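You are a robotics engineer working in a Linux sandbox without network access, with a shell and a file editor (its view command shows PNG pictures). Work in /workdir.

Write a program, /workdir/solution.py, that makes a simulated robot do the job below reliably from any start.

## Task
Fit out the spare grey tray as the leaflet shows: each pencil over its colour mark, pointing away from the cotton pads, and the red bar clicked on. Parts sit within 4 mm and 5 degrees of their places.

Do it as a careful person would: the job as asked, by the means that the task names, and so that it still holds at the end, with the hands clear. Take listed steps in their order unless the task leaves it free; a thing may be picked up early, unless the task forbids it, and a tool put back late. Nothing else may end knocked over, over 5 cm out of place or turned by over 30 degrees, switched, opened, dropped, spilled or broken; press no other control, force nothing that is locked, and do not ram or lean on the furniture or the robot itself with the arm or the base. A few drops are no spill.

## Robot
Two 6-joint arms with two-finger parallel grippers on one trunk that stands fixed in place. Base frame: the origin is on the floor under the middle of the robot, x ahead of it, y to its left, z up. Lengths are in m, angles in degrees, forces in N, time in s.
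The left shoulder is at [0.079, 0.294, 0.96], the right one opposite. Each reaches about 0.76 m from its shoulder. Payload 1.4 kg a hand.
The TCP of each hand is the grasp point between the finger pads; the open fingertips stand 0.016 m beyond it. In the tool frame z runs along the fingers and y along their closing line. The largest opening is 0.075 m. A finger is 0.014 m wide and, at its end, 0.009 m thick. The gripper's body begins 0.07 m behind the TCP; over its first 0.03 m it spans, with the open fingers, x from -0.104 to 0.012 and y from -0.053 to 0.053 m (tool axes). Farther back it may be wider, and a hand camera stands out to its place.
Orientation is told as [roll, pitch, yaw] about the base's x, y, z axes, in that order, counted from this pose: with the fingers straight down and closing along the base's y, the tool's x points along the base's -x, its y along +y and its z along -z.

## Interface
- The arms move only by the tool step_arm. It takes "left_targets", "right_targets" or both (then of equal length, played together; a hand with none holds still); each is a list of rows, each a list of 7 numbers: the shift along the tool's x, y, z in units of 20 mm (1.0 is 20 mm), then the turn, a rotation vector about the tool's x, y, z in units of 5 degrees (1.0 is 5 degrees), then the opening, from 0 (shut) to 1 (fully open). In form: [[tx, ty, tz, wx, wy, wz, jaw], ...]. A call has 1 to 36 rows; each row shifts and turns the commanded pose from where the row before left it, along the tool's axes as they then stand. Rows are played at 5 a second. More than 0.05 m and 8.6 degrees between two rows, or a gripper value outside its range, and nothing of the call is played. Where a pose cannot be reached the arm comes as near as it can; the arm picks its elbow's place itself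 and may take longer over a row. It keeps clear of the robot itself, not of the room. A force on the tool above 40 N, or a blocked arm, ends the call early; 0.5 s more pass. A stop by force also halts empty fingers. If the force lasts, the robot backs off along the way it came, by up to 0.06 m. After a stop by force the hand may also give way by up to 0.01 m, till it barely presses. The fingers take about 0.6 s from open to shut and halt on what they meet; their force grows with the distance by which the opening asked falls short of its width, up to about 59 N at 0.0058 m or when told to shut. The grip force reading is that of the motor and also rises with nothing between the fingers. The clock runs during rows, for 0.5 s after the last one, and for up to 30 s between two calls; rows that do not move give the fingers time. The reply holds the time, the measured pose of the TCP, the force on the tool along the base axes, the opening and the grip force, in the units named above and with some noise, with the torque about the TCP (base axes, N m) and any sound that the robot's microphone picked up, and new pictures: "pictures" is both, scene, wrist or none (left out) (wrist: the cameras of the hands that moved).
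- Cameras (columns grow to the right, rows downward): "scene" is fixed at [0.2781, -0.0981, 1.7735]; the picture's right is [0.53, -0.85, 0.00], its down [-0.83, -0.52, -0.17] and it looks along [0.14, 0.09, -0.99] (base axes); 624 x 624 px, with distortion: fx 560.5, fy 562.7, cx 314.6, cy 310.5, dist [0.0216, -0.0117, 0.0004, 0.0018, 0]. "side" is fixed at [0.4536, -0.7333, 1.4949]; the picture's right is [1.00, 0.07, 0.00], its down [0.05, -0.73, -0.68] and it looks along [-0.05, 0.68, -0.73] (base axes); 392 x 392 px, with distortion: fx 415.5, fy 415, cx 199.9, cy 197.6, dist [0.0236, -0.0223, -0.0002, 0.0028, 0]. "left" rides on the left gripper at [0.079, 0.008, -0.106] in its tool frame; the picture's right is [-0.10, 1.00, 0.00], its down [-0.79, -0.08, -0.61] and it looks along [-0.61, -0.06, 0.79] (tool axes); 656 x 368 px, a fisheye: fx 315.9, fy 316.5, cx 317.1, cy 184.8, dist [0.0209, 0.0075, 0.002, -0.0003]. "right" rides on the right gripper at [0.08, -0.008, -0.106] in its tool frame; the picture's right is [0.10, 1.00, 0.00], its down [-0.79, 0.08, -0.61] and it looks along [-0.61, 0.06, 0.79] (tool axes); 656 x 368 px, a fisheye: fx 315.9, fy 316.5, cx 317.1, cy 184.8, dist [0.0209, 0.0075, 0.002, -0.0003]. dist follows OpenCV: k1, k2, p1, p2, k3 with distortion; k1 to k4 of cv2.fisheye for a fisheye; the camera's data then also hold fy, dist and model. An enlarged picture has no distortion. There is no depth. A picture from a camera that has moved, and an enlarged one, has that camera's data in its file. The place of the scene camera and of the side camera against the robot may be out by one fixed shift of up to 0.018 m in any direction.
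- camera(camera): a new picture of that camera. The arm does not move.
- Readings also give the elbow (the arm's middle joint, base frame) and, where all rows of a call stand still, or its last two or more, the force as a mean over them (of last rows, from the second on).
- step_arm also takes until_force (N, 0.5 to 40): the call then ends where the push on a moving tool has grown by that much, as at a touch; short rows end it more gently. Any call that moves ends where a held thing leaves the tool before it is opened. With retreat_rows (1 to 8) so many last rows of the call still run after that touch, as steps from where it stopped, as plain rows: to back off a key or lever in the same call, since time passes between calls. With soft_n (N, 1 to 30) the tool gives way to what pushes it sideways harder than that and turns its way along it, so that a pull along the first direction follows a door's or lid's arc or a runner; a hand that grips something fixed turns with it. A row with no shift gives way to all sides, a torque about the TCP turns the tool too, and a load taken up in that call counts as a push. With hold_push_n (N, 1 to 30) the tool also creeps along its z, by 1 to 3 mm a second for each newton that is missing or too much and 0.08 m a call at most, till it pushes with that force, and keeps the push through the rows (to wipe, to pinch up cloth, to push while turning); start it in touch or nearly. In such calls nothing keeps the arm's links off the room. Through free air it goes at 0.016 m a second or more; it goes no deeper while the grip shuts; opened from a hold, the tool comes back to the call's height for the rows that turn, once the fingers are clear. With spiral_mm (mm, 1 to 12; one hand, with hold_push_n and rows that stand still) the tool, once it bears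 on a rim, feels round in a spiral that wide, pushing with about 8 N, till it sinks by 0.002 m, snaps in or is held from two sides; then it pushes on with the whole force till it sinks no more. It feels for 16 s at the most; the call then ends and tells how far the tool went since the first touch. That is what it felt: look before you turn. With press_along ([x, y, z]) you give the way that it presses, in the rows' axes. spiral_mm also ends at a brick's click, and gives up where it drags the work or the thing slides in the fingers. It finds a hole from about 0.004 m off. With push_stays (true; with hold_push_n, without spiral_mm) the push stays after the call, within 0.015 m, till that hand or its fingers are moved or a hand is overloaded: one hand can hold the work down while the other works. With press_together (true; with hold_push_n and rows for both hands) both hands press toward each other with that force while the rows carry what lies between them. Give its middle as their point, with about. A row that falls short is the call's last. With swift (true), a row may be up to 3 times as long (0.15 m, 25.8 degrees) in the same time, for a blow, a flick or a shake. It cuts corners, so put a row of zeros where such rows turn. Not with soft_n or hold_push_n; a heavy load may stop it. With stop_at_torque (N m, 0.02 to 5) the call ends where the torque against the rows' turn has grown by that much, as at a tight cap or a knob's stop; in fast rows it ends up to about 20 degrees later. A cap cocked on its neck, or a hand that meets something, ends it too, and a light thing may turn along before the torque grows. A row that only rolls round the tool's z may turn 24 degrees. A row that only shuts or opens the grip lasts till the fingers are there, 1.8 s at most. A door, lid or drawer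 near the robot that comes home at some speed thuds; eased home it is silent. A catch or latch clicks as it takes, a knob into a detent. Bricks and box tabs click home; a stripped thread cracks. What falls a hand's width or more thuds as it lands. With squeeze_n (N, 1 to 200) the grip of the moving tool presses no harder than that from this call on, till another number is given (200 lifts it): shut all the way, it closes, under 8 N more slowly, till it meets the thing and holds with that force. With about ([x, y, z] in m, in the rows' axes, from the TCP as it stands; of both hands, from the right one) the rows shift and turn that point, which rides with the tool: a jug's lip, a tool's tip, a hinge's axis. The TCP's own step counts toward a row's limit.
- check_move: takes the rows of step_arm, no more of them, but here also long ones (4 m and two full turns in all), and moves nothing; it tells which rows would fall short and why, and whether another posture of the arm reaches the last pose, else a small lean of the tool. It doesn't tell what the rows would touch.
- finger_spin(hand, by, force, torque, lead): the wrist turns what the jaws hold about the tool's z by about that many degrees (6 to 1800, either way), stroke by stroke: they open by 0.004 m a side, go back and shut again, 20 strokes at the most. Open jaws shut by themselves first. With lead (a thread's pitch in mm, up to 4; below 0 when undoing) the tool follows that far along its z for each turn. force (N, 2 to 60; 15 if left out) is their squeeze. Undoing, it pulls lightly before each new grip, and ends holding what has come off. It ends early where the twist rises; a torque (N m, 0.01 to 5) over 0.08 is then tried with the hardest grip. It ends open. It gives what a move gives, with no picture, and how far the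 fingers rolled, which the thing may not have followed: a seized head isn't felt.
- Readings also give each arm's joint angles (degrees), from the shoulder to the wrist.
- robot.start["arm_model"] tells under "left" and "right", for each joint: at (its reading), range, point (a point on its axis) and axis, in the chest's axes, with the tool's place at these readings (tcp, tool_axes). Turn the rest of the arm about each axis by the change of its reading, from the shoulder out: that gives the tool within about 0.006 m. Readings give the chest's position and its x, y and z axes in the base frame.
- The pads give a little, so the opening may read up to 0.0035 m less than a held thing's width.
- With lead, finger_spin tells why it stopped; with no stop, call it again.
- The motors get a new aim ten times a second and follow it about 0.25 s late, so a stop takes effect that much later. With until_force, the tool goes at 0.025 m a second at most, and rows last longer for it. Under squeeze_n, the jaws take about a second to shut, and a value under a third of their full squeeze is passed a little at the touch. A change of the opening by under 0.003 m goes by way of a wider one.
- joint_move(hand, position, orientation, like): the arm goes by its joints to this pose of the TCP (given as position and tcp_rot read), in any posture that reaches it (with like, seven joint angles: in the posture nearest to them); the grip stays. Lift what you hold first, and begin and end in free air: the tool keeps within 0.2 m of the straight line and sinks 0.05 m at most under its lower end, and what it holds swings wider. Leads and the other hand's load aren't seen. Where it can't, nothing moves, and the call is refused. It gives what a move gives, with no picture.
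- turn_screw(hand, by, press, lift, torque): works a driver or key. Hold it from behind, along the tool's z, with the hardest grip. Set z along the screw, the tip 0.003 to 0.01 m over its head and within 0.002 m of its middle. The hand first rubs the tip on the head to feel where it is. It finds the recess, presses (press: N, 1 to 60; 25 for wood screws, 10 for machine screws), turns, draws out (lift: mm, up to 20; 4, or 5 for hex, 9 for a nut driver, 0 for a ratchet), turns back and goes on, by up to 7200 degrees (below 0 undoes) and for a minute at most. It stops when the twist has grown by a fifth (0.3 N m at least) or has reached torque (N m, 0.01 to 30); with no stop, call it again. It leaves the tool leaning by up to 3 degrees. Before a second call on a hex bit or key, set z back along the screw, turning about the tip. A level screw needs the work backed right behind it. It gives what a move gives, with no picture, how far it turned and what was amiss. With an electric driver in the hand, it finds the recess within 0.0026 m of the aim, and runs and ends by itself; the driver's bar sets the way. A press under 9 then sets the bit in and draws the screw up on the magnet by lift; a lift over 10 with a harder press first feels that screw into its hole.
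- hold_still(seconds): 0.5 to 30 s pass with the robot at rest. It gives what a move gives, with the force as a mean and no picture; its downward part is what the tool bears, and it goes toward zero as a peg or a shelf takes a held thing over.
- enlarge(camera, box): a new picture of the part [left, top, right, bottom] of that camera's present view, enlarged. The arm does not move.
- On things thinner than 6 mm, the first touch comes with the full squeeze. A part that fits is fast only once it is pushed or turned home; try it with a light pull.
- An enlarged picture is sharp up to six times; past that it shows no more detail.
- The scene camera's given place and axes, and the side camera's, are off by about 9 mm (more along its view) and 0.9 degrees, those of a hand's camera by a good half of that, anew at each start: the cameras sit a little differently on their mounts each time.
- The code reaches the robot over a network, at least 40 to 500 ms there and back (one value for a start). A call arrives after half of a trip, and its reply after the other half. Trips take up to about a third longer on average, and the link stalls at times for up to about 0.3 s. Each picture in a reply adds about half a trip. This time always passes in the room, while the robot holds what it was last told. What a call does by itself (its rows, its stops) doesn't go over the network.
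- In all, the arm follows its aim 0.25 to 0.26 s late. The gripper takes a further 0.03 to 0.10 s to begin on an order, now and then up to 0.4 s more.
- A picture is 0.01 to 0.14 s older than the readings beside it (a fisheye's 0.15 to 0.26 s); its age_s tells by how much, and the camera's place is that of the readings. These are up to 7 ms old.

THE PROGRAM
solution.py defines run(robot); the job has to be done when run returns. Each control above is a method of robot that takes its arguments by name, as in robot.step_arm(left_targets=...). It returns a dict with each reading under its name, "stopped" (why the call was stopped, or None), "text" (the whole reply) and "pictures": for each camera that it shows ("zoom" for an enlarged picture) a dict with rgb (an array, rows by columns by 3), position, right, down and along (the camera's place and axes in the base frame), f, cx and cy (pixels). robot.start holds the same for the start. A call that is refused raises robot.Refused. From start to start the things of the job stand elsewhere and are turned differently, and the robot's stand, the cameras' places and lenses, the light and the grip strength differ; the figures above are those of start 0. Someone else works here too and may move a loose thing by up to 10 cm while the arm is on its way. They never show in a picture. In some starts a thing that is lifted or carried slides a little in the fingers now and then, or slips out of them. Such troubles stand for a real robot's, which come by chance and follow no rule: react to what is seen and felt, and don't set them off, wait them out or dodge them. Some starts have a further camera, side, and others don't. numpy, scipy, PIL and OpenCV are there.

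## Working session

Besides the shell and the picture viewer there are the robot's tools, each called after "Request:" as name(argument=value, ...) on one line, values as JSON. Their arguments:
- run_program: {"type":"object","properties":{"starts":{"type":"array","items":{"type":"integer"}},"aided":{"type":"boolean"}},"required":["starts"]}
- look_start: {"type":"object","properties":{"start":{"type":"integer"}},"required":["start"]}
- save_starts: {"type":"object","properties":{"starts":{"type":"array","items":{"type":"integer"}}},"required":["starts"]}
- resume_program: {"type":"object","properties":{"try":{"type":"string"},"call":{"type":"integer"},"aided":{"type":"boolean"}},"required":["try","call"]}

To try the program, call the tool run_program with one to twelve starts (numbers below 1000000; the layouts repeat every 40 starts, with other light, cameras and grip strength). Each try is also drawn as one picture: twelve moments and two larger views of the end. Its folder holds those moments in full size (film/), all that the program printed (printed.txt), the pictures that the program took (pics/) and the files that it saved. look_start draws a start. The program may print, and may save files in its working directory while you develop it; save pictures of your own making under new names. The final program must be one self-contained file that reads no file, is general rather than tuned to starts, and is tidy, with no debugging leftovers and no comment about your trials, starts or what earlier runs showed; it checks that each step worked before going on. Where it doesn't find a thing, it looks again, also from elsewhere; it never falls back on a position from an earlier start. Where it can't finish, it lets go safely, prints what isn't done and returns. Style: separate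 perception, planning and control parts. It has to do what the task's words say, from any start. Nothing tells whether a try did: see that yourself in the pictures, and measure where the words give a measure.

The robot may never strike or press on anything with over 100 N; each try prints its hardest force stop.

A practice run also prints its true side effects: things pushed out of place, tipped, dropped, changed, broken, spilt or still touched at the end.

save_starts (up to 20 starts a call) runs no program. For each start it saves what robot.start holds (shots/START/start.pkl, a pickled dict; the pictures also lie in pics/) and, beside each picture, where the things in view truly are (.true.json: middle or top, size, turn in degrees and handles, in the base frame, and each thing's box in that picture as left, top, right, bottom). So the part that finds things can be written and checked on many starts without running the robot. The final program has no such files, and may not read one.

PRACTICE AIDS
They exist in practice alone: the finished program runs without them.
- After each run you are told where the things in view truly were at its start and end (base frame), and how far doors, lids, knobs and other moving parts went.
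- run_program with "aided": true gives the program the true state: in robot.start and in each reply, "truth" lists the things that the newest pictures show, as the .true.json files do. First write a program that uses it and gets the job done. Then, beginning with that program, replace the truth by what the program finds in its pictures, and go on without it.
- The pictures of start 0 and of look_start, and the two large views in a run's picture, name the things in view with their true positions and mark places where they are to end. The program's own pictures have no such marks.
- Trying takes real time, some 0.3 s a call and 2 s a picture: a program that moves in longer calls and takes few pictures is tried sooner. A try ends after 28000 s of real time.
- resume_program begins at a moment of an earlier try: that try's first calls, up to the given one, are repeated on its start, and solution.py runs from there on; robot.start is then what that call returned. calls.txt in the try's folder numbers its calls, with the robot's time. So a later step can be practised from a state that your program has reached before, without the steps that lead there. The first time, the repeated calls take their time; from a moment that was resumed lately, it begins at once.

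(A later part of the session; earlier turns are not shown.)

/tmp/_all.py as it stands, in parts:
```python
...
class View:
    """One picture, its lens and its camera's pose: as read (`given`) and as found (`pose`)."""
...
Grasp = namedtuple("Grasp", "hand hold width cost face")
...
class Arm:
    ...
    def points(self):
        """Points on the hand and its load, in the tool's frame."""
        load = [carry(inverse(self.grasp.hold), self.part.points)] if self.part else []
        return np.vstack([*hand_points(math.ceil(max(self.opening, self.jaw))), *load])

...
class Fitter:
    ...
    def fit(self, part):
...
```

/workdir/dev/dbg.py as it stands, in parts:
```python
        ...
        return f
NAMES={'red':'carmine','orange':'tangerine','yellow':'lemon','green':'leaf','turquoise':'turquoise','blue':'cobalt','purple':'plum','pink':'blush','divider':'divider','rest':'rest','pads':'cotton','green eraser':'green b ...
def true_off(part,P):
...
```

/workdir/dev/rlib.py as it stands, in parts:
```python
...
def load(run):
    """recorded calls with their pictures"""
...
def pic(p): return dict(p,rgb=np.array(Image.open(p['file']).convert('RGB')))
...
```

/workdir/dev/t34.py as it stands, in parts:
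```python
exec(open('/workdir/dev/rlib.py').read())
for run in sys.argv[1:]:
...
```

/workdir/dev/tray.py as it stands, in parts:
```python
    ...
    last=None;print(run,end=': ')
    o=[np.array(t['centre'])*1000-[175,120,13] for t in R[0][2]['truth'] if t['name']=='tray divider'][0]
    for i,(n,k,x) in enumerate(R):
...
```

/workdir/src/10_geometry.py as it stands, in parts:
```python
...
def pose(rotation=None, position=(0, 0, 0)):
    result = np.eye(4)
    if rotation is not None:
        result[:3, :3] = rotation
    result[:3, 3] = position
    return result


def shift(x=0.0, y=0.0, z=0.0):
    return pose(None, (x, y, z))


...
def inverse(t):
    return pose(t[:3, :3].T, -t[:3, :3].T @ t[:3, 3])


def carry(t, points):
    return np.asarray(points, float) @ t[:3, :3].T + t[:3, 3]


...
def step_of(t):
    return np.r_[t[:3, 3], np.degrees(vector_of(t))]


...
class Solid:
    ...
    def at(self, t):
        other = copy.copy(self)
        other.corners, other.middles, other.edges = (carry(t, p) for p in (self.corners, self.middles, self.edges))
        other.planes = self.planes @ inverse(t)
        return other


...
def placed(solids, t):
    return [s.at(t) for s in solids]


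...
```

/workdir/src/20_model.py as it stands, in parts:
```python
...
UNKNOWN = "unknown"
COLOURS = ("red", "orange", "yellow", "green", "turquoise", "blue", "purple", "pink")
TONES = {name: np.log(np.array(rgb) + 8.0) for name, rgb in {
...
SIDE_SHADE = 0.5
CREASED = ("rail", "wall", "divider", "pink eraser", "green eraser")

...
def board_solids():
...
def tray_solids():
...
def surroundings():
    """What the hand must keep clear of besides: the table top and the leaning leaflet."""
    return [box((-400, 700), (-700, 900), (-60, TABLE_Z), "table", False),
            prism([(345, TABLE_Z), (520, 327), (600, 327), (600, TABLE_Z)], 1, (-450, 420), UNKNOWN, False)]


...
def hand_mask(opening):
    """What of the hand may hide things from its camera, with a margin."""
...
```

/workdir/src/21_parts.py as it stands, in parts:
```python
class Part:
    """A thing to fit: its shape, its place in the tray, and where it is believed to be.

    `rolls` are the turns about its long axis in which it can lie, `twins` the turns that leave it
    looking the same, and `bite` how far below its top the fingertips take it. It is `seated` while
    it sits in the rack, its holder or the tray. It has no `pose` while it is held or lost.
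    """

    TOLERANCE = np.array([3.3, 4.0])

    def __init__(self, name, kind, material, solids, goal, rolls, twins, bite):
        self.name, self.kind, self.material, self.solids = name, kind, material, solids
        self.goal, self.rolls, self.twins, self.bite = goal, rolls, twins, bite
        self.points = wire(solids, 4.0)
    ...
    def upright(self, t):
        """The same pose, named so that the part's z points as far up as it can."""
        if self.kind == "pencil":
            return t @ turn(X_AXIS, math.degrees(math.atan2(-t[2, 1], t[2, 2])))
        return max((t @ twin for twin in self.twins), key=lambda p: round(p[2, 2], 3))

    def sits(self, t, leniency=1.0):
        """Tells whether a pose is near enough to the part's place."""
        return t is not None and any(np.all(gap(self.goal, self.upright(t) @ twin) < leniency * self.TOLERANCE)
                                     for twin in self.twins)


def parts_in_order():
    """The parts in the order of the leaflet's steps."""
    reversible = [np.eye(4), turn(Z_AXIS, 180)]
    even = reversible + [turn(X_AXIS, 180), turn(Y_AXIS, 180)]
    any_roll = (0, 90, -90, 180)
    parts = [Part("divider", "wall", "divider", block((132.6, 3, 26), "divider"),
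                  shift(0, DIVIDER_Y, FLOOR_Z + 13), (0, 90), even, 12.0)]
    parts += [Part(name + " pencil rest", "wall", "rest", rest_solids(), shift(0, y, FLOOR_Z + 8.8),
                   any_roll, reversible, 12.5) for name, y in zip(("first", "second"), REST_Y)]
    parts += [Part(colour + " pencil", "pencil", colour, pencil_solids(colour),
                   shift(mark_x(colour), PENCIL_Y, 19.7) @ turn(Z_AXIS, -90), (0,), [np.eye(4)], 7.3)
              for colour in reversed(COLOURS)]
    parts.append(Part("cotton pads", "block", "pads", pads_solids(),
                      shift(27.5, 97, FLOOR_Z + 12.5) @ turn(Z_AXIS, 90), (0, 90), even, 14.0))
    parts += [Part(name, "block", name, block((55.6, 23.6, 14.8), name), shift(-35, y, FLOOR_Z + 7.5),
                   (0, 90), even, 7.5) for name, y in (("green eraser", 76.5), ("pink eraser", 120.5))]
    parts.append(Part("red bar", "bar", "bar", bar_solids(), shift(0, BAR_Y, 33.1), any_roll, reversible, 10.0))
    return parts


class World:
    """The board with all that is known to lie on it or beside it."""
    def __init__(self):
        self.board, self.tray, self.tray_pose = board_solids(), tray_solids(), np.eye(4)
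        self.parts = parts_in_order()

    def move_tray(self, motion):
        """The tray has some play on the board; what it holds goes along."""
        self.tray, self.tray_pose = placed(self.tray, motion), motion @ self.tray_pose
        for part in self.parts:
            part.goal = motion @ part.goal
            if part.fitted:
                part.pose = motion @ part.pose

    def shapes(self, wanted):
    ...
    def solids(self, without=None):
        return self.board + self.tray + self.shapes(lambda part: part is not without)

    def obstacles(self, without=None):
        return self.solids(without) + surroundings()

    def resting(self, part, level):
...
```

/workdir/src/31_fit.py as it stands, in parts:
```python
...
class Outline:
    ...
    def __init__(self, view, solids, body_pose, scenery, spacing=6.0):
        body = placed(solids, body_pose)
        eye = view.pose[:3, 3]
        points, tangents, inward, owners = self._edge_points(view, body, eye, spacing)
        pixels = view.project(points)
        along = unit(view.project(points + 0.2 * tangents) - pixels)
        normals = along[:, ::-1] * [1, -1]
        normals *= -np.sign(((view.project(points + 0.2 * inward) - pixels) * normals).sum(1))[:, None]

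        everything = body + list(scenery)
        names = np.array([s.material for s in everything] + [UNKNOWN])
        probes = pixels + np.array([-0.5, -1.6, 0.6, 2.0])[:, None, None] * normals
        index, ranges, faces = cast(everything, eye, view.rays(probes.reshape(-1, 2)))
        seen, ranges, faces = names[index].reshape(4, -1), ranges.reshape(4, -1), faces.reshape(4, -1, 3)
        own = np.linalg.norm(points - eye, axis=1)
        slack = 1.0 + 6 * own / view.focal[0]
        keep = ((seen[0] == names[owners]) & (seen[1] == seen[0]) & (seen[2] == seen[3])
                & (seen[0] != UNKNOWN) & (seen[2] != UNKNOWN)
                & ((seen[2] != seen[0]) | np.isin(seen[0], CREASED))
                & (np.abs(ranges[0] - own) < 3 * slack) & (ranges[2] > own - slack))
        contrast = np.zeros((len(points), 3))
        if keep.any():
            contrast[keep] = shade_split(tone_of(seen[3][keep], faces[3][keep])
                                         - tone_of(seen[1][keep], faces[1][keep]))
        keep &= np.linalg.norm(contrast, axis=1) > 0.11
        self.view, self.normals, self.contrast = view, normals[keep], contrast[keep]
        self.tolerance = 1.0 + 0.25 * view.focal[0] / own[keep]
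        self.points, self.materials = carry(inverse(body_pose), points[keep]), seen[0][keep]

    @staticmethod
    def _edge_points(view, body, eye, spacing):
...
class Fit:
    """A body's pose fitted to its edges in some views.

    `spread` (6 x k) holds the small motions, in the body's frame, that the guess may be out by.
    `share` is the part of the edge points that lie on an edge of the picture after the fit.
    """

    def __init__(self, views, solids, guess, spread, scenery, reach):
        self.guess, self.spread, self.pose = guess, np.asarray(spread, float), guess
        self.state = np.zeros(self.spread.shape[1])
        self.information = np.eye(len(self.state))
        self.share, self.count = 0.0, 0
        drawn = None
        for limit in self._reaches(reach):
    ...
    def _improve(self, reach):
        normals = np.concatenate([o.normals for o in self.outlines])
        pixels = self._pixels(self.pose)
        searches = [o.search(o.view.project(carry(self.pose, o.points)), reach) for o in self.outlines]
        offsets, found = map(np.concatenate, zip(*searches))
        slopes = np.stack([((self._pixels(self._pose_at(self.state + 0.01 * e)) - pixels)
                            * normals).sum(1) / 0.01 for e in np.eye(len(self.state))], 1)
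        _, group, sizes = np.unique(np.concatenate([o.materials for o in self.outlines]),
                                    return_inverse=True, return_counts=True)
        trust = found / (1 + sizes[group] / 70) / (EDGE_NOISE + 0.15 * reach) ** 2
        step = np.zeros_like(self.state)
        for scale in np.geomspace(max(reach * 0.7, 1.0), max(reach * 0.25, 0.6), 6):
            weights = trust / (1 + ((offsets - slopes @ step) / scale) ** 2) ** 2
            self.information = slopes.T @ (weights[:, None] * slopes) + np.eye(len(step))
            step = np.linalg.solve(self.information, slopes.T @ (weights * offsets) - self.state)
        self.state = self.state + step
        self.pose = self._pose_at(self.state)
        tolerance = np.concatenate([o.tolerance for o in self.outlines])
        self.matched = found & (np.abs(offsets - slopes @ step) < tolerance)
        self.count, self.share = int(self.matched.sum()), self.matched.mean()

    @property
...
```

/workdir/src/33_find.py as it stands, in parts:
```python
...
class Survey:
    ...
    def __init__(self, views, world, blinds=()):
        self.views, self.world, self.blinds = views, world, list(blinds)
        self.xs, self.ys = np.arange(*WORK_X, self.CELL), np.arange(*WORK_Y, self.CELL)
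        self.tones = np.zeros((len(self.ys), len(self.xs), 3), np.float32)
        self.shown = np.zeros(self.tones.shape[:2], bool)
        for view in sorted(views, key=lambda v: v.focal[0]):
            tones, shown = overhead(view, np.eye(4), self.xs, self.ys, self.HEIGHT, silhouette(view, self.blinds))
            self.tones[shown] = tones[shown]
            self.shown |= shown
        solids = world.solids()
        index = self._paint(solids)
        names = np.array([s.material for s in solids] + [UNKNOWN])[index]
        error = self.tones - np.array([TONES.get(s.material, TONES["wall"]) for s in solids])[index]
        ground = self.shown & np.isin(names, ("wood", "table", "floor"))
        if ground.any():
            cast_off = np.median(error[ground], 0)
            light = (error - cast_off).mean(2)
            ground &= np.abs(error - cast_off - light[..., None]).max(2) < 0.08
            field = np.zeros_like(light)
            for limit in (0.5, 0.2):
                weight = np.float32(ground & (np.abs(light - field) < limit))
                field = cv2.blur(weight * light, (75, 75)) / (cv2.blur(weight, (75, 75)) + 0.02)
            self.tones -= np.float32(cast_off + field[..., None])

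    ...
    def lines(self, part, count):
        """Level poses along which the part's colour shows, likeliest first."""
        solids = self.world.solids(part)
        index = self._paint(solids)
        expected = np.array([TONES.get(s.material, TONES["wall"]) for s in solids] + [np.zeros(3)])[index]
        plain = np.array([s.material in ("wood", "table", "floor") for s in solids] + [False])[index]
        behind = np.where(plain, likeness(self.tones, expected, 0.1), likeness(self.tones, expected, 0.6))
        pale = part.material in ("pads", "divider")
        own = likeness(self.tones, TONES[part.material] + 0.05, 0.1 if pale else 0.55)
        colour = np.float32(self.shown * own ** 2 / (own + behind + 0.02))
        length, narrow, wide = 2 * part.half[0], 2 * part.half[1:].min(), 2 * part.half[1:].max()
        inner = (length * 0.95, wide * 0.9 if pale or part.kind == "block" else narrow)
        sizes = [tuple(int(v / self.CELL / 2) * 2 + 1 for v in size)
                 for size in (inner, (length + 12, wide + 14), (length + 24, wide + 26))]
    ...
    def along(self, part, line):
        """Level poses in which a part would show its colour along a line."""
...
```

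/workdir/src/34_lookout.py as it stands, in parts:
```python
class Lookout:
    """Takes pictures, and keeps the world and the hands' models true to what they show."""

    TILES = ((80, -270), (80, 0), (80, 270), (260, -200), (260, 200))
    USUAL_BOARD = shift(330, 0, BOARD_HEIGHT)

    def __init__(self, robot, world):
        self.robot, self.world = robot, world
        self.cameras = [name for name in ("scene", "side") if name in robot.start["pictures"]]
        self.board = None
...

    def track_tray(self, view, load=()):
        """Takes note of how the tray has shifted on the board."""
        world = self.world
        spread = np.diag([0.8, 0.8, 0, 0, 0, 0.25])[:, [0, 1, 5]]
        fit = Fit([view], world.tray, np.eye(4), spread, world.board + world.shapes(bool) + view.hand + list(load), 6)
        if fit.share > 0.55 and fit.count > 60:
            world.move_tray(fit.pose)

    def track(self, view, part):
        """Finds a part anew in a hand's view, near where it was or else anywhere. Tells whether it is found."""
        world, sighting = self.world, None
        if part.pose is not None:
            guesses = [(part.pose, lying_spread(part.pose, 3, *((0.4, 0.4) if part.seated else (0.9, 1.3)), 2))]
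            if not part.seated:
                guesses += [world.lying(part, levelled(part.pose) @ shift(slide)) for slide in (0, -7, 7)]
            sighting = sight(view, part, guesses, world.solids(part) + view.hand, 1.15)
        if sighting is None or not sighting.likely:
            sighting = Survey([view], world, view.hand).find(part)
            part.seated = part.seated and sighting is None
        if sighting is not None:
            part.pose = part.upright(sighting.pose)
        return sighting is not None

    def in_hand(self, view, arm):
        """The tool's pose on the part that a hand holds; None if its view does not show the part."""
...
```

```bash
cd /workdir && cp -r src src_v019 && python - <<'E'
import re
def sub(f,a,b,n=1):
    s=open(f).read(); assert s.count(a)>=1,(f,a); open(f,'w').write(s.replace(a,b) if n==0 else s.replace(a,b,n))
# parts / world
f='src/21_parts.py'
sub(f,'''                                     for twin in self.twins)

''','''                                     for twin in self.twins)

    def seen_at(self, t):
        """Takes note of the pose that the part shows in at its place, or that it does not (None)."""
        self.fitted = self.sits(t)
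        self.seated = self.fitted and self.kind != "block"
        self.pose = None if t is None else self.upright(t)
        if self.seated:
            self.pose = self.goal @ shift(self.slide(t) if self.kind == "pencil" else 0.0)

    def slide(self, t):
        """How far a pose lies from the part's place, along the part."""
        return carry(inverse(self.goal), t[:3, 3])[0]

''')
sub(f,'''It is `seated` while
    it sits in the rack, its holder or the tray. It has no `pose` while it is held or lost.''','''It is `seated` while
    notches or slots hold it true. It has no `pose` while it is held or lost.''')
sub(f,'''        self.board, self.tray, self.tray_pose = board_solids(), tray_solids(), np.eye(4)
        self.parts = parts_in_order()

    def move_tray(self, motion):
        """The tray has some play on the board; what it holds goes along."""
        self.tray, self.tray_pose = placed(self.tray, motion), motion @ self.tray_pose
        for part in self.parts:
            part.goal = motion @ part.goal
            if part.fitted:
                part.pose = motion @ part.pose
''','''        self.board, self.tray, self.parts = board_solids(), tray_solids(), parts_in_order()
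''')
sub(f,'''        return self.solids(without) + surroundings()
''','''        """What a hand has to keep clear of. The fingertips may just touch the ground."""
        return [s.at(shift(z=-2.5)) if s.material in GROUNDS else s for s in self.solids(without) + surroundings()]
''')
sub(f,'any_roll, reversible, 10.0))','any_roll, reversible, 8.0))')
sub('src/20_model.py','''CREASED =''','''GROUNDS = ("wood", "table", "floor")
CREASED =''')
sub('src/33_find.py','np.isin(names, ("wood", "table", "floor"))','np.isin(names, GROUNDS)')
sub('src/33_find.py','s.material in ("wood", "table", "floor")','s.material in GROUNDS')
# creases
f='src/31_fit.py'
sub(f,'''        self.points, self.materials = carry(inverse(body_pose), points[keep]), seen[0][keep]
''','''        self.points, self.materials = carry(inverse(body_pose), points[keep]), seen[0][keep]
        self.faint = (seen[2] == seen[0])[keep]
''')
sub(f,'''        self.count, self.share = int(self.matched.sum()), self.matched.mean()
''','''        missed = ~self.matched & ~np.concatenate([o.faint for o in self.outlines])
        self.count = int(self.matched.sum())
        self.share = self.count / max(self.count + missed.sum(), 1)
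''')
sub(f,'''    `share` is the part of the edge points that lie on an edge of the picture after the fit.
''','''    `share` is the part of the edge points that lie on an edge of the picture after the fit;
    a crease, which the light may hide, does not count against it.
''')
f='src/34_lookout.py'
s=open(f).read()
a=s.index('    def track_tray'); b=s.index('    def track(')
open(f,'w').write(s[:a]+s[b:])
E
cat > dev/replay.py <<'E'
exec(open('/workdir/dev/rlib.py').read())
import types
TN={'red':'carmine','orange':'tangerine','yellow':'lemon','green':'leaf','turquoise':'turquoise','blue':'cobalt','purple':'plum','pink':'blush','divider':'divider','rest':'rest','pads':'cotton','green eraser':'green block','pink eraser':'pink block','bar':'clip bar'}
def f1(v): return '('+' '.join('%.1f'%x for x in v)+')'
def cases(run,tags,only=None):
    run=run.replace('s','_start'); R=load(run); S=pickle.load(open(f'/workdir/runs/{run}/sights.pkl','rb'))
    o=[np.array(t['centre'])*1000-[175,120,13] for t in R[0][2].get('truth',[]) if t['name']=='tray divider']
    for s in S:
        if s['tag'] not in tags or (only and s['n'] not in only): continue
        W=World()
        for p,(a,b,c) in zip(W.parts,s['parts']): p.pose,p.seated,p.fitted=a,b,c
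        x=R[s['n']][2]; v=View(pic(x['pictures'][s['hand']])); v.pose=s['pose']; v.hand=placed(hand_mask(s['opening']),s['tool'])
        L=Lookout.__new__(Lookout); L.world=W; part=W.parts[s['part']]
        T=[dict(t,at=np.array(t['centre'])*1000-o[0]) for t in x.get('truth',[]) if TN[part.material] in t['name']]
        arm=types.SimpleNamespace(part=part,pose=s['tool'],opening=s['opening'],grasp=Grasp(s['hand'],s.get('hold'),0,0,None))
        yield s,v,L,part,arm,T
def terr(T,P):
    if not T or P is None: return None,None
    t=min(T,key=lambda t:np.linalg.norm(t['at']-P[:3,3])); return t['at']-P[:3,3],t
E
cat > dev/r1.py <<'E'
exec(open('/workdir/dev/replay.py').read())
_S=Sighting; ALL=[]
class Sighting(_S):
    def __init__(s,*a): _S.__init__(s,*a); ALL.append(s)
for run in sys.argv[1:]:
    for s,v,L,part,arm,T in cases(run,['in_hand']):
        if part.kind!='wall': continue
        ALL.clear(); h=L.in_hand(v,arm); P0=arm.pose@inverse(arm.grasp.hold)
        e0,t=terr(T,P0)
        print(run,s['n'],part.material,'true-prior',None if t is None else f1(P0[:3,:3].T@e0),t and t['tilt'],'pitch%.0f'%np.degrees(np.arcsin(P0[2,0])),'|',' | '.join('%.1f sh%.2f n%d g%.0f'%(step_of(inverse(P0)@a.pose)[0],a.share,a.count,a.gain) for a in ALL[:3]),'=>',None if h is None else f1(step_of(arm.grasp.hold@inverse(h))[[0,2,4]]))
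E
python dev/r1.py 019s0 019s1 019s2 019s3 019s5 019s6
```

```text
019s0 43 divider true-prior (2.5 -0.5 0.7) 0 pitch0 | 1.0 sh1.00 n37 g98 | 4.2 sh1.00 n36 g97 | -6.0 sh0.67 n28 g75 => (1.0 0.6 0.4)
019s0 45 divider true-prior (1.6 -0.5 0.6) 7 pitch7 | -0.0 sh0.94 n34 g78 | 3.7 sh1.00 n34 g76 | -5.8 sh0.74 n29 g61 => (-0.0 -0.1 0.0)
019s0 51 divider true-prior (0.9 -1.3 0.2) 0 pitch-0 | -0.0 sh0.88 n15 g28 | 5.8 sh0.88 n14 g22 | -5.9 sh0.62 n18 g-2 => (-0.0 -0.1 -0.1)
019s0 71 rest true-prior (0.3 -1.7 -0.5) 0 pitch-0 | -0.3 sh0.88 n28 g58 | 3.5 sh0.84 n27 g56 | -4.0 sh0.86 n24 g54 => (-0.3 -0.3 -0.3)
019s0 73 rest true-prior (0.9 -1.9 -0.3) 7 pitch7 | 0.1 sh0.93 n26 g38 | 3.6 sh0.89 n24 g37 | -3.5 sh0.88 n21 g32 => (0.1 -0.0 -0.1)
019s0 79 rest true-prior (1.0 -1.8 0.1) 0 pitch0 | 0.2 sh0.94 n30 g35 | 3.6 sh0.91 n30 g35 | -3.2 sh0.89 n24 g32 => (0.2 0.2 0.1)
019s0 81 rest true-prior (1.1 -1.5 0.0) 6 pitch7 | 0.2 sh0.93 n26 g27 | 3.7 sh0.88 n23 g22 | -3.5 sh1.00 n19 g21 => (0.2 0.0 -0.0)
019s0 87 rest true-prior (1.0 -1.4 -0.5) 0 pitch0 | 0.0 sh1.00 n4 g-34 | 6.0 sh0.67 n4 g-35 | -6.2 sh0.72 n21 g-89 => None
019s0 106 rest true-prior (1.6 -0.9 0.5) 0 pitch0 | 0.4 sh1.00 n36 g79 | 5.5 sh0.91 n41 g64 | -6.4 sh0.81 n35 g52 => (0.4 0.0 0.0)
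019s0 108 rest true-prior (1.1 -0.4 0.4) 7 pitch7 | 0.2 sh1.00 n53 g85 | 5.6 sh0.91 n43 g65 | -5.8 sh0.87 n52 g56 => (0.2 -0.0 0.0)
019s0 114 rest true-prior (1.2 -0.7 0.0) 1 pitch0 | -0.1 sh1.00 n44 g134 | 6.0 sh0.95 n42 g123 | -5.7 sh0.82 n45 g121 => (-0.1 0.1 0.0)
019s0 129 rest true-prior (0.5 0.1 0.1) 1 pitch1 | 1.1 sh0.98 n54 g46 | 6.8 sh0.96 n52 g49 | -6.1 sh0.92 n66 g31 => (1.1 0.1 -0.0)
019s0 131 rest true-prior (-1.2 -0.5 -0.6) 7 pitch7 | -1.3 sh1.00 n53 g36 | 5.9 sh0.96 n45 g41 | -5.9 sh0.92 n57 g25 => (-1.3 0.0 0.1)
019s0 135 rest true-prior (-0.6 -0.3 -0.6) 0 pitch0 | -0.2 sh0.98 n53 g109 | 5.9 sh1.00 n54 g92 | -4.4 sh0.98 n53 g103 => (-0.2 0.1 0.0)
019s1 44 divider true-prior (-0.0 -0.2 -1.1) 0 pitch0 | -0.6 sh1.00 n33 g90 | 5.8 sh0.75 n21 g61 | -5.4 sh0.89 n31 g81 => (-0.6 -0.4 -0.6)
019s1 46 divider true-prior (1.0 -0.9 0.3) 7 pitch7 | 0.1 sh1.00 n35 g87 | 5.8 sh0.79 n23 g68 | -5.9 sh0.75 n27 g72 => (0.1 -0.0 -0.2)
019s1 50 divider true-prior (0.9 -0.4 0.2) 1 pitch-0 | 0.0 sh0.67 n16 g44 | 6.0 sh0.64 n14 g31 | -5.5 sh0.50 n18 g7 => (2.6 3.6 -17.8)
019s1 52 divider true-prior (-3.0 -0.1 -3.5) 1 pitch18 | 0.7 sh0.89 n33 g84 | 5.9 sh0.91 n30 g81 | -6.0 sh0.70 n28 g62 => (0.7 0.2 0.0)
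019s1 54 divider true-prior (-1.8 -0.7 4.0) 7 pitch7 | 0.3 sh1.00 n37 g87 | 5.8 sh0.77 n23 g72 | -6.0 sh0.73 n27 g71 => (0.3 0.2 0.3)
019s1 58 divider true-prior (-2.9 -0.3 4.5) 0 pitch-0 | 0.0 sh0.67 n16 g44 | 5.9 sh0.65 n15 g36 | -6.1 sh0.53 n18 g12 => (1.0 -2.7 0.1)
019s1 60 divider true-prior (-4.0 -0.9 6.7) 0 pitch-0 | 0.5 sh1.00 n36 g93 | 5.4 sh0.97 n30 g81 | -6.0 sh0.72 n28 g80 => (0.5 0.3 0.3)
019s1 62 divider true-prior (-4.1 -0.7 6.9) 8 pitch7 | -0.1 sh1.00 n38 g80 | 5.9 sh0.77 n24 g67 | -5.8 sh0.81 n30 g73 => (-0.1 0.0 0.2)
019s1 66 divider true-prior (-4.3 -0.9 6.6) 1 pitch-0 | -0.1 sh1.00 n38 g94 | 5.8 sh0.81 n26 g77 | -5.5 sh0.97 n34 g91 => (-0.1 -0.0 0.2)
019s1 68 divider true-prior (-3.5 -0.5 6.0) 8 pitch7 | -0.1 sh1.00 n38 g81 | 5.8 sh0.80 n24 g67 | -5.6 sh0.97 n35 g72 => (-0.1 0.0 0.1)
019s1 73 divider true-prior (-3.6 -1.5 7.2) 2 pitch0 | -0.1 sh1.00 n38 g92 | 5.8 sh0.78 n25 g76 | -5.5 sh0.97 n35 g87 => (-0.1 -0.0 0.1)
019s1 91 divider true-prior (0.6 -1.3 2.1) 0 pitch0 | 0.6 sh1.00 n35 g100 | 5.1 sh0.97 n31 g82 | -6.0 sh0.79 n30 g88 => (0.6 0.3 0.0)
019s1 93 divider true-prior (0.3 -1.0 1.5) 7 pitch7 | 0.2 sh1.00 n35 g88 | 5.7 sh0.77 n23 g69 | -6.0 sh0.74 n29 g74 => (0.2 0.1 -0.1)
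019s1 98 divider true-prior (-0.7 -0.9 1.2) 0 pitch0 | 0.1 sh0.70 n16 g40 | 5.9 sh0.67 n14 g33 | -5.5 sh0.50 n17 g5 => (1.0 -2.7 0.0)
019s1 100 divider true-prior (-1.4 -1.2 3.7) 0 pitch0 | 0.5 sh1.00 n39 g101 | 5.0 sh0.97 n33 g84 | -6.0 sh0.79 n31 g92 => (0.5 0.3 0.3)
019s1 102 divider true-prior (-2.4 -0.9 3.1) 7 pitch7 | 0.0 sh1.00 n37 g91 | 5.8 sh0.77 n23 g71 | -6.0 sh0.75 n30 g78 => (0.0 0.0 0.1)
019s1 108 divider true-prior (-1.8 -0.6 3.2) 1 pitch0 | -0.0 sh0.68 n15 g38 | 5.9 sh0.67 n14 g35 | -5.7 sh0.60 n15 g1 => (1.1 -2.7 0.1)
019s1 110 divider true-prior (-3.1 -0.9 6.8) 1 pitch1 | 0.4 sh1.00 n37 g102 | 5.2 sh0.97 n32 g88 | -6.0 sh0.79 n30 g94 => (0.4 0.3 0.4)
019s1 112 divider true-prior (-3.1 -1.0 5.9) 8 pitch7 | -0.0 sh1.00 n37 g84 | 5.8 sh0.77 n23 g65 | -5.9 sh0.81 n30 g74 => (-0.0 0.0 0.1)
019s1 116 divider true-prior (-3.3 -1.2 5.5) 2 pitch1 | -0.1 sh1.00 n38 g99 | 5.8 sh0.78 n25 g75 | -5.8 sh0.77 n30 g93 => (-0.1 -0.0 0.1)
019s1 118 divider true-prior (-2.9 -1.1 5.7) 8 pitch7 | -0.1 sh1.00 n37 g89 | 5.8 sh0.78 n25 g70 | -5.8 sh0.81 n30 g82 => (-0.1 -0.0 0.1)
019s1 124 divider true-prior (-3.2 -0.3 5.8) 2 pitch0 | -0.1 sh0.69 n18 g47 | 5.9 sh0.59 n13 g35 | -6.0 sh0.51 n18 g13 => (1.1 -2.6 0.1)
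019s1 126 divider true-prior (-4.6 -0.2 9.0) 2 pitch1 | 0.4 sh1.00 n39 g99 | 5.5 sh0.94 n32 g80 | -6.0 sh0.74 n31 g86 => (0.4 0.3 0.3)
019s1 144 divider true-prior (-5.2 -1.2 0.6) 0 pitch0 | -0.2 sh0.82 n31 g93 | 5.9 sh0.79 n23 g66 | -5.8 sh1.00 n42 g118 => (-5.8 0.1 0.2)
019s1 146 divider true-prior (-3.1 -0.8 2.4) 6 pitch7 | -0.6 sh1.00 n43 g113 | 5.8 sh0.83 n29 g81 | -5.3 sh0.93 n41 g97 => (-0.6 -0.2 0.2)
019s1 151 divider true-prior (-2.0 -0.8 2.8) 0 pitch1 | -0.3 sh1.00 n43 g119 | 5.9 sh0.83 n29 g84 | -5.9 sh0.78 n36 g102 => (-0.3 -0.1 0.2)
019s1 153 divider true-prior (-1.9 -1.2 3.1) 7 pitch7 | -0.2 sh1.00 n43 g112 | 5.8 sh0.83 n29 g83 | -5.9 sh0.78 n36 g91 => (-0.2 -0.1 0.2)
019s1 159 divider true-prior (-1.9 -0.7 3.0) 0 pitch1 | -0.1 sh1.00 n43 g120 | 5.8 sh0.83 n30 g89 | -5.9 sh0.78 n35 g103 => (-0.1 -0.0 0.2)
019s1 161 divider true-prior (-1.4 -0.2 2.9) 7 pitch7 | -0.1 sh1.00 n43 g113 | 5.8 sh0.83 n30 g84 | -5.9 sh0.80 n36 g97 => (-0.1 -0.0 0.1)
019s1 166 divider true-prior (-1.7 -1.3 2.4) 7 pitch7 | -0.0 sh1.00 n42 g113 | 5.8 sh0.83 n30 g85 | -5.9 sh0.78 n35 g91 => (-0.0 -0.0 0.1)
019s1 168 divider true-prior (-1.6 -0.5 3.3) 7 pitch7 | -0.1 sh1.00 n42 g112 | 5.8 sh0.83 n30 g85 | -5.9 sh0.80 n36 g90 => (-0.1 -0.1 0.1)
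019s1 174 divider true-prior (-1.6 -0.5 2.7) 1 pitch-0 | -0.0 sh0.69 n20 g49 | 5.9 sh0.64 n18 g40 | -5.9 sh0.51 n21 g17 => (1.1 -2.6 0.1)
019s1 176 divider true-prior (-1.8 -1.6 5.5) 1 pitch0 | 0.3 sh1.00 n45 g123 | 5.8 sh0.82 n32 g98 | -6.0 sh0.82 n36 g109 => (0.3 0.2 0.3)
019s1 194 divider true-prior (1.8 -0.3 -0.4) 0 pitch0 | 0.4 sh1.00 n36 g95 | 5.6 sh0.97 n31 g78 | -6.0 sh0.73 n27 g87 => (0.4 0.1 -0.1)
019s1 196 divider true-prior (0.8 -0.6 -0.5) 7 pitch7 | 0.2 sh1.00 n35 g88 | 5.7 sh0.83 n25 g71 | -6.0 sh0.73 n27 g71 => (0.2 0.0 -0.1)
019s1 201 divider true-prior (1.0 -0.7 0.4) 1 pitch-0 | -0.2 sh0.68 n17 g44 | 6.0 sh0.67 n14 g35 | -6.0 sh0.53 n20 g6 => (-0.2 -0.2 -0.2)
019s1 203 divider true-prior (-2.4 -0.4 -2.8) 1 pitch18 | 0.7 sh0.94 n33 g94 | 6.0 sh0.94 n31 g92 | -6.0 sh0.78 n31 g72 => (0.7 0.2 -0.0)
019s1 205 divider true-prior (-3.0 -1.2 -3.5) 10 pitch7 | 0.1 sh0.92 n36 g89 | 6.1 sh0.94 n32 g78 | -6.0 sh0.82 n33 g79 => (0.1 0.1 0.0)
019s1 210 divider true-prior (-3.9 -0.7 -2.6) 17 pitch1 | -0.1 sh0.92 n34 g86 | 6.0 sh0.94 n31 g74 | -5.9 sh0.85 n34 g82 => (-0.1 -0.0 0.1)
019s1 212 divider true-prior (-3.5 -0.8 -3.3) 10 pitch7 | -0.0 sh0.89 n33 g90 | 6.0 sh0.91 n30 g78 | -6.0 sh0.87 n33 g84 => (-0.0 0.0 0.0)
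019s1 216 divider true-prior (-2.0 -1.2 -2.5) 17 pitch0 | -0.0 sh0.92 n33 g88 | 6.1 sh0.94 n31 g74 | -6.2 sh0.82 n32 g80 => (-0.0 0.0 0.0)
019s1 218 divider true-prior (-3.2 -0.8 -3.4) 10 pitch7 | 0.1 sh0.92 n36 g89 | 6.1 sh0.94 n31 g77 | -6.0 sh0.83 n34 g79 => (0.1 0.1 0.0)
019s1 223 divider true-prior (-2.9 -0.6 -2.9) 17 pitch-0 | 0.2 sh0.94 n31 g87 | 6.0 sh0.94 n30 g74 | -5.6 sh0.84 n31 g85 => (0.2 0.1 0.0)
019s1 246 divider true-prior (0.2 -0.1 -0.3) 1 pitch-0 | -0.2 sh0.78 n28 g93 | 6.5 sh0.71 n22 g68 | -5.8 sh0.91 n31 g90 => (-5.8 -0.0 -0.0)
019s1 248 divider true-prior (6.2 -0.6 0.0) 7 pitch7 | 0.2 sh0.63 n27 g81 | 5.8 sh0.72 n29 g89 | -6.0 sh0.62 n26 g69 => (5.8 -0.0 -0.2)
019s1 254 divider true-prior (8.7 -0.6 8.7) 34 pitch2 | -0.1 sh0.74 n14 g15 | 6.8 sh0.82 n14 g11 | -6.1 sh0.70 n19 g18 => (-0.1 -0.1 -0.1)
019s1 256 divider true-prior (5.8 -0.3 -2.5) 7 pitch7 | -0.7 sh0.77 n17 g75 | 5.7 sh1.00 n18 g84 | -6.0 sh0.84 n16 g63 => (5.7 -0.1 0.0)
019s1 261 divider true-prior (0.0 -1.0 -2.4) 7 pitch7 | -1.0 sh0.67 n22 g88 | 5.7 sh0.97 n28 g60 | -6.3 sh0.85 n17 g83 => (-6.3 -0.0 -0.1)
019s1 263 divider true-prior (5.1 -0.2 -2.2) 7 pitch7 | -0.4 sh0.89 n17 g78 | 5.2 sh1.00 n19 g87 | -5.4 sh0.65 n26 g70 => (5.2 -0.1 -0.2)
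019s1 269 divider true-prior (0.0 -0.1 -1.0) 1 pitch0 | -0.0 sh1.00 n12 g71 | 5.9 sh1.00 n13 g59 | -6.0 sh0.75 n33 g64 => None
019s1 288 divider true-prior (-0.8 -0.6 0.7) 0 pitch0 | -0.4 sh0.74 n26 g97 | 6.5 sh0.65 n20 g72 | -6.3 sh0.88 n22 g92 => (-6.3 -0.1 -0.1)
019s1 290 divider true-prior (5.8 0.2 0.5) 7 pitch7 | -0.1 sh0.61 n25 g83 | 5.8 sh0.74 n29 g97 | -6.2 sh0.60 n25 g74 => (5.8 -0.1 -0.0)
019s1 296 divider true-prior (6.6 -0.7 9.2) 33 pitch1 | -0.1 sh0.67 n12 g8 | 6.7 sh0.73 n11 g3 | -6.1 sh0.63 n12 g14 => (-12.5 -1.7 18.0)
019s1 298 divider true-prior (15.2 -1.6 16.2) 42 pitch-7 | 0.1 sh0.92 n23 g29 | 5.4 sh0.96 n23 g29 | -5.2 sh0.96 n24 g27 => (0.1 0.0 -0.0)
019s1 304 divider true-prior (16.0 -2.4 16.1) 51 pitch2 | 0.2 sh0.91 n10 g15 | 5.5 sh0.85 n11 g16 | -5.6 sh0.62 n10 g12 => None
019s2 43 divider true-prior (-0.2 0.1 -0.3) 0 pitch-0 | -0.2 sh1.00 n27 g129 | 6.0 sh1.00 n27 g125 | -6.0 sh0.98 n44 g130 => (-0.2 -0.1 0.0)
019s2 45 divider true-prior (-0.1 -0.5 0.1) 6 pitch-7 | 0.0 sh1.00 n43 g130 | 6.0 sh1.00 n44 g126 | -6.0 sh0.98 n44 g131 => (0.0 -0.1 -0.1)
019s2 49 divider true-prior (0.6 -0.2 -0.3) 0 pitch-0 | 0.1 sh1.00 n43 g115 | 6.0 sh1.00 n44 g114 | -6.0 sh1.00 n44 g116 => (0.1 -0.1 -0.1)
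019s2 67 rest true-prior (0.6 -0.2 1.6) 0 pitch0 | 0.0 sh1.00 n51 g150 | 6.1 sh0.90 n47 g139 | -5.7 sh0.87 n45 g130 => (0.0 -0.2 0.2)
019s2 69 rest true-prior (-0.0 0.3 1.8) 7 pitch6 | 0.1 sh1.00 n53 g137 | 5.6 sh0.95 n78 g116 | -5.6 sh0.88 n46 g109 => (0.1 -0.1 0.1)
019s2 74 rest true-prior (0.6 0.5 2.2) 1 pitch0 | 0.0 sh1.00 n88 g212 | 5.6 sh0.96 n82 g197 | -6.0 sh0.98 n85 g192 => (0.0 0.1 -0.1)
019s2 94 rest true-prior (-3.1 -0.2 -2.0) 19 pitch-0 | -0.1 sh0.60 n3 g31 | 4.5 sh0.60 n3 g29 | -4.7 sh1.00 n4 g37 => None
019s2 111 rest true-prior (-0.9 -0.4 1.0) 45 pitch-0 | -0.3 sh0.94 n50 g452 | 1.1 sh0.92 n48 g449 | -1.4 sh0.94 n49 g452 => (-0.3 -0.1 0.2)
019s2 127 rest true-prior (-2.7 -1.2 5.5) 0 pitch0 | -0.4 sh0.98 n50 g85 | 5.5 sh0.86 n44 g65 | -5.5 sh0.91 n48 g79 => (-0.4 -0.0 -0.1)
019s2 129 rest true-prior (-2.6 -0.6 4.8) 6 pitch-6 | -0.3 sh0.98 n51 g76 | 5.6 sh0.88 n46 g53 | -5.5 sh0.92 n48 g60 => (-0.3 -0.0 -0.1)
019s2 134 rest true-prior (-2.7 -0.8 4.3) 3 pitch0 | -0.1 sh0.98 n51 g97 | 5.4 sh0.88 n45 g87 | -5.7 sh0.96 n50 g90 => (-0.1 -0.2 -0.2)
019s2 136 rest true-prior (-2.2 -0.4 4.1) 4 pitch-7 | -0.2 sh0.98 n52 g94 | 5.5 sh0.91 n48 g77 | -5.7 sh0.94 n49 g75 => (-0.2 -0.1 -0.1)
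019s2 140 rest true-prior (-1.7 -0.8 3.0) 5 pitch-0 | -0.1 sh0.98 n51 g68 | 5.7 sh0.92 n48 g59 | -5.6 sh0.98 n51 g66 => (-0.1 -0.1 -0.1)
019s2 142 rest true-prior (-1.3 -0.8 3.1) 2 pitch-7 | -0.1 sh0.98 n61 g86 | 5.9 sh0.95 n60 g72 | -5.7 sh0.95 n63 g71 => (-0.1 -0.1 -0.1)
019s2 146 rest true-prior (-1.4 -0.5 3.1) 5 pitch-0 | -0.2 sh0.99 n89 g87 | 6.0 sh0.99 n91 g80 | -5.8 sh0.97 n90 g83 => (-0.2 0.1 -0.0)
019s2 166 rest true-prior (-0.6 -0.9 -2.8) 0 pitch-0 | -0.1 sh0.91 n31 g67 | 5.8 sh0.89 n25 g66 | -5.8 sh0.81 n29 g56 => (-0.1 -0.2 -0.1)
019s2 168 rest true-prior (-0.6 0.1 -3.0) 7 pitch7 | -0.0 sh0.93 n67 g55 | 5.1 sh1.00 n56 g52 | -6.1 sh0.89 n68 g49 => (-0.0 -0.1 -0.0)
019s2 172 rest true-prior (0.2 -0.3 -2.4) 1 pitch-0 | -0.0 sh1.00 n57 g116 | 6.0 sh1.00 n56 g99 | -6.1 sh0.90 n57 g101 => (-0.0 0.0 0.0)
019s3 44 divider true-prior (0.5 -0.2 1.4) 0 pitch-0 | -0.1 sh0.79 n27 g93 | 6.0 sh0.63 n19 g82 | -6.0 sh0.69 n25 g82 => (-0.1 -0.1 -0.0)
019s3 46 divider true-prior (-1.5 -0.1 -0.6) 18 pitch0 | 0.3 sh0.79 n22 g70 | 6.1 sh0.72 n18 g63 | -6.0 sh0.64 n21 g67 => (0.3 -0.1 -0.1)
019s3 48 divider true-prior (-2.3 0.4 -0.8) 11 pitch7 | 0.2 sh0.73 n22 g69 | 6.0 sh1.00 n13 g62 | -6.0 sh0.59 n20 g60 => (6.0 -0.0 -0.0)
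019s3 54 divider true-prior (-7.5 0.1 -0.1) 18 pitch-0 | 0.1 sh0.64 n16 g62 | 6.0 sh0.89 n8 g51 | -6.1 sh0.76 n22 g68 => None
019s3 75 divider true-prior (-0.3 -0.4 1.1) 0 pitch0 | 0.1 sh0.78 n29 g94 | 6.0 sh0.73 n24 g79 | -5.6 sh0.72 n29 g90 => (0.1 -0.1 -0.0)
019s3 77 divider true-prior (-5.2 -0.7 -1.6) 32 pitch0 | 0.0 sh0.65 n20 g41 | 6.0 sh0.71 n20 g33 | -5.6 sh0.67 n24 g45 => (-10.1 -0.1 -8.3)
019s3 103 divider true-prior (0.3 -0.1 1.5) 0 pitch1 | -0.1 sh0.66 n33 g57 | 6.0 sh0.63 n27 g47 | -6.0 sh0.66 n35 g53 => (-8.3 0.6 -31.8)
019s3 105 divider true-prior (6.7 -1.0 -5.1) 32 pitch0 | -0.1 sh0.71 n29 g31 | 6.4 sh1.00 n23 g37 | -6.0 sh0.64 n28 g29 => (6.4 -0.4 -0.1)
019s3 124 divider true-prior (1.1 -0.2 1.8) 0 pitch0 | 0.0 sh0.67 n32 g55 | 6.0 sh0.61 n27 g46 | -5.0 sh0.67 n34 g54 => (0.0 -0.0 -0.0)
019s3 126 divider true-prior (6.2 -0.3 -4.4) 32 pitch0 | -0.1 sh0.56 n23 g32 | 6.1 sh0.68 n25 g37 | -6.1 sh0.50 n22 g29 => (1.7 0.2 -8.2)
019s3 152 divider true-prior (1.0 -0.4 1.3) 0 pitch-0 | 0.0 sh0.67 n32 g52 | 6.0 sh0.61 n27 g44 | -5.0 sh0.64 n34 g49 => (-9.4 3.4 -31.9)
019s3 154 divider true-prior (6.5 -0.7 -8.2) 32 pitch-0 | -0.0 sh0.66 n27 g27 | 5.9 sh0.73 n27 g33 | -6.0 sh0.66 n29 g25 => (5.9 -0.1 -0.0)
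019s3 173 divider true-prior (-0.6 -0.3 1.8) 0 pitch-0 | 0.0 sh0.69 n33 g53 | 6.0 sh0.60 n26 g45 | -6.0 sh0.65 n34 g49 => (1.5 6.4 -31.8)
019s3 175 divider true-prior (-4.9 -0.4 -4.2) 32 pitch0 | -0.0 sh0.64 n21 g35 | 6.0 sh0.66 n19 g31 | -6.2 sh0.63 n24 g39 => (-12.2 -2.3 -8.1)
019s3 198 divider true-prior (2.4 -0.0 1.6) 0 pitch-0 | 0.0 sh0.65 n32 g55 | 6.0 sh0.62 n29 g49 | -4.9 sh0.67 n35 g52 => (1.0 8.8 -31.9)
019s3 200 divider true-prior (8.4 -0.8 -4.2) 32 pitch0 | -0.1 sh0.66 n27 g31 | 6.6 sh0.64 n23 g35 | -6.0 sh0.60 n27 g27 => (13.0 2.0 -7.9)
019s5 45 divider true-prior (0.8 -0.9 0.6) 1 pitch0 | 0.1 sh1.00 n39 g92 | 5.8 sh0.85 n28 g69 | -6.0 sh0.88 n36 g84 => (0.1 0.0 -0.2)
019s5 47 divider true-prior (0.5 -0.5 1.0) 7 pitch7 | 0.0 sh0.97 n39 g88 | 5.8 sh0.83 n30 g68 | -6.0 sh0.88 n35 g77 => (0.0 -0.0 -0.1)
019s5 52 divider true-prior (0.1 -0.6 0.8) 0 pitch0 | -0.0 sh0.68 n21 g53 | 5.8 sh0.68 n19 g45 | -5.3 sh0.54 n20 g34 => (0.5 -2.8 0.0)
019s5 70 rest true-prior (0.1 -0.7 -6.3) 16 pitch-0 | -0.0 sh0.11 n4 g-21 | 6.4 sh0.43 n15 g9 | -6.3 sh0.29 n12 g-45 => (-1.7 -5.4 17.5)
019s5 72 rest true-prior (2.1 -1.4 0.1) 1 pitch-0 | 0.2 sh0.63 n17 g9 | 5.4 sh0.43 n10 g-17 | -4.3 sh0.50 n14 g-12 => (0.2 -0.2 -0.2)
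019s5 74 rest true-prior (1.8 -0.8 0.0) 8 pitch7 | 0.3 sh0.62 n15 g10 | 5.4 sh0.43 n9 g-9 | -4.2 sh0.50 n13 g-9 => (0.3 -0.0 -0.2)
019s5 78 rest true-prior (2.1 -1.3 0.1) 1 pitch-0 | -0.0 sh0.67 n4 g-58 | 5.7 sh0.50 n3 g-15 | -5.9 sh0.56 n10 g-63 => None
019s5 97 rest true-prior (-0.8 -1.8 -0.5) 2 pitch0 | -0.1 sh0.64 n25 g72 | 6.3 sh0.73 n24 g63 | -6.7 sh0.65 n28 g36 => (10.7 5.9 -17.7)
019s5 99 rest true-prior (-12.9 -1.8 -3.6) 19 pitch0 | -0.1 sh0.88 n21 g-33 | 6.2 sh0.79 n19 g-31 | -6.2 sh0.84 n27 g-20 => (-0.1 0.1 -0.0)
019s5 101 rest true-prior (-12.1 -1.4 -4.1) 13 pitch7 | -0.2 sh0.86 n24 g-14 | 6.3 sh0.83 n20 g-22 | -6.0 sh1.00 n29 g-13 => (-6.0 -0.1 0.0)
019s5 107 rest true-prior (-6.6 -2.3 -2.5) 14 pitch-0 | -0.5 sh1.00 n31 g-3 | 5.9 sh0.77 n20 g-8 | -5.1 sh0.90 n36 g4 => (-5.1 -0.3 -0.1)
019s5 109 rest true-prior (0.2 -2.0 -2.0) 7 pitch7 | 2.0 sh0.97 n37 g58 | 7.7 sh0.91 n31 g60 | -6.1 sh0.74 n28 g37 => (2.0 -0.4 0.0)
019s5 114 rest true-prior (-1.8 -1.1 3.1) 5 pitch1 | 0.1 sh0.97 n33 g43 | 2.9 sh0.85 n29 g40 | -5.4 sh0.92 n33 g38 => (0.1 -0.3 -0.3)
019s5 116 rest true-prior (-1.7 -2.1 3.8) 10 pitch7 | 1.8 sh0.97 n36 g52 | 2.7 sh0.91 n32 g51 | -6.1 sh0.90 n37 g41 => (1.8 -0.2 -0.0)
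019s5 121 rest true-prior (-4.1 -1.5 4.5) 4 pitch1 | -0.2 sh1.00 n32 g80 | 6.1 sh0.82 n27 g68 | -5.6 sh1.00 n32 g81 => (-0.2 0.0 -0.1)
019s6 45 divider true-prior (-1.6 -0.9 -1.8) 0 pitch-0 | -0.4 sh0.67 n28 g83 | 5.5 sh0.97 n30 g58 | -5.9 sh0.66 n29 g81 => (5.5 -0.1 -0.1)
019s6 47 divider true-prior (-6.9 -0.0 -1.2) 7 pitch7 | -0.2 sh0.93 n14 g60 | 5.8 sh0.93 n13 g45 | -7.0 sh1.00 n16 g79 => (-7.0 -0.2 -0.1)
019s6 52 divider true-prior (-0.0 -0.0 -1.7) 2 pitch-0 | -0.2 sh1.00 n14 g68 | 5.9 sh1.00 n13 g56 | -4.6 sh0.80 n16 g60 => (-0.2 0.0 -0.0)
019s6 68 rest true-prior (-0.1 0.4 -3.4) 1 pitch-1 | 0.3 sh1.00 n64 g58 | 6.2 sh0.78 n31 g32 | -6.0 sh0.82 n27 g47 => (0.3 -0.2 0.1)
019s6 70 rest true-prior (-0.4 1.1 -1.3) 8 pitch-7 | -0.0 sh1.00 n38 g57 | 6.3 sh0.79 n33 g17 | -5.9 sh0.82 n28 g36 => (-0.0 -0.2 0.1)
019s6 75 rest true-prior (-1.1 0.7 -1.2) 1 pitch0 | 0.1 sh1.00 n46 g125 | 6.0 sh0.89 n54 g102 | -5.8 sh1.00 n51 g108 => (0.1 -0.0 0.0)
019s6 95 rest true-prior (-0.2 -0.9 -0.9) 1 pitch-0 | 0.2 sh0.76 n34 g41 | 6.0 sh0.68 n25 g22 | -6.5 sh0.65 n34 g-7 => (0.2 -0.0 -0.2)
019s6 97 rest true-prior (0.1 -0.8 -1.0) 6 pitch7 | -0.4 sh0.80 n37 g40 | 6.1 sh0.72 n29 g31 | -6.5 sh0.60 n28 g-28 => (-0.4 -0.2 -0.2)
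019s6 101 rest true-prior (1.3 -0.8 -0.8) 1 pitch0 | 0.1 sh0.95 n35 g136 | 5.9 sh0.81 n29 g103 | -3.9 sh0.67 n29 g113 => (0.1 -0.1 -0.2)
```

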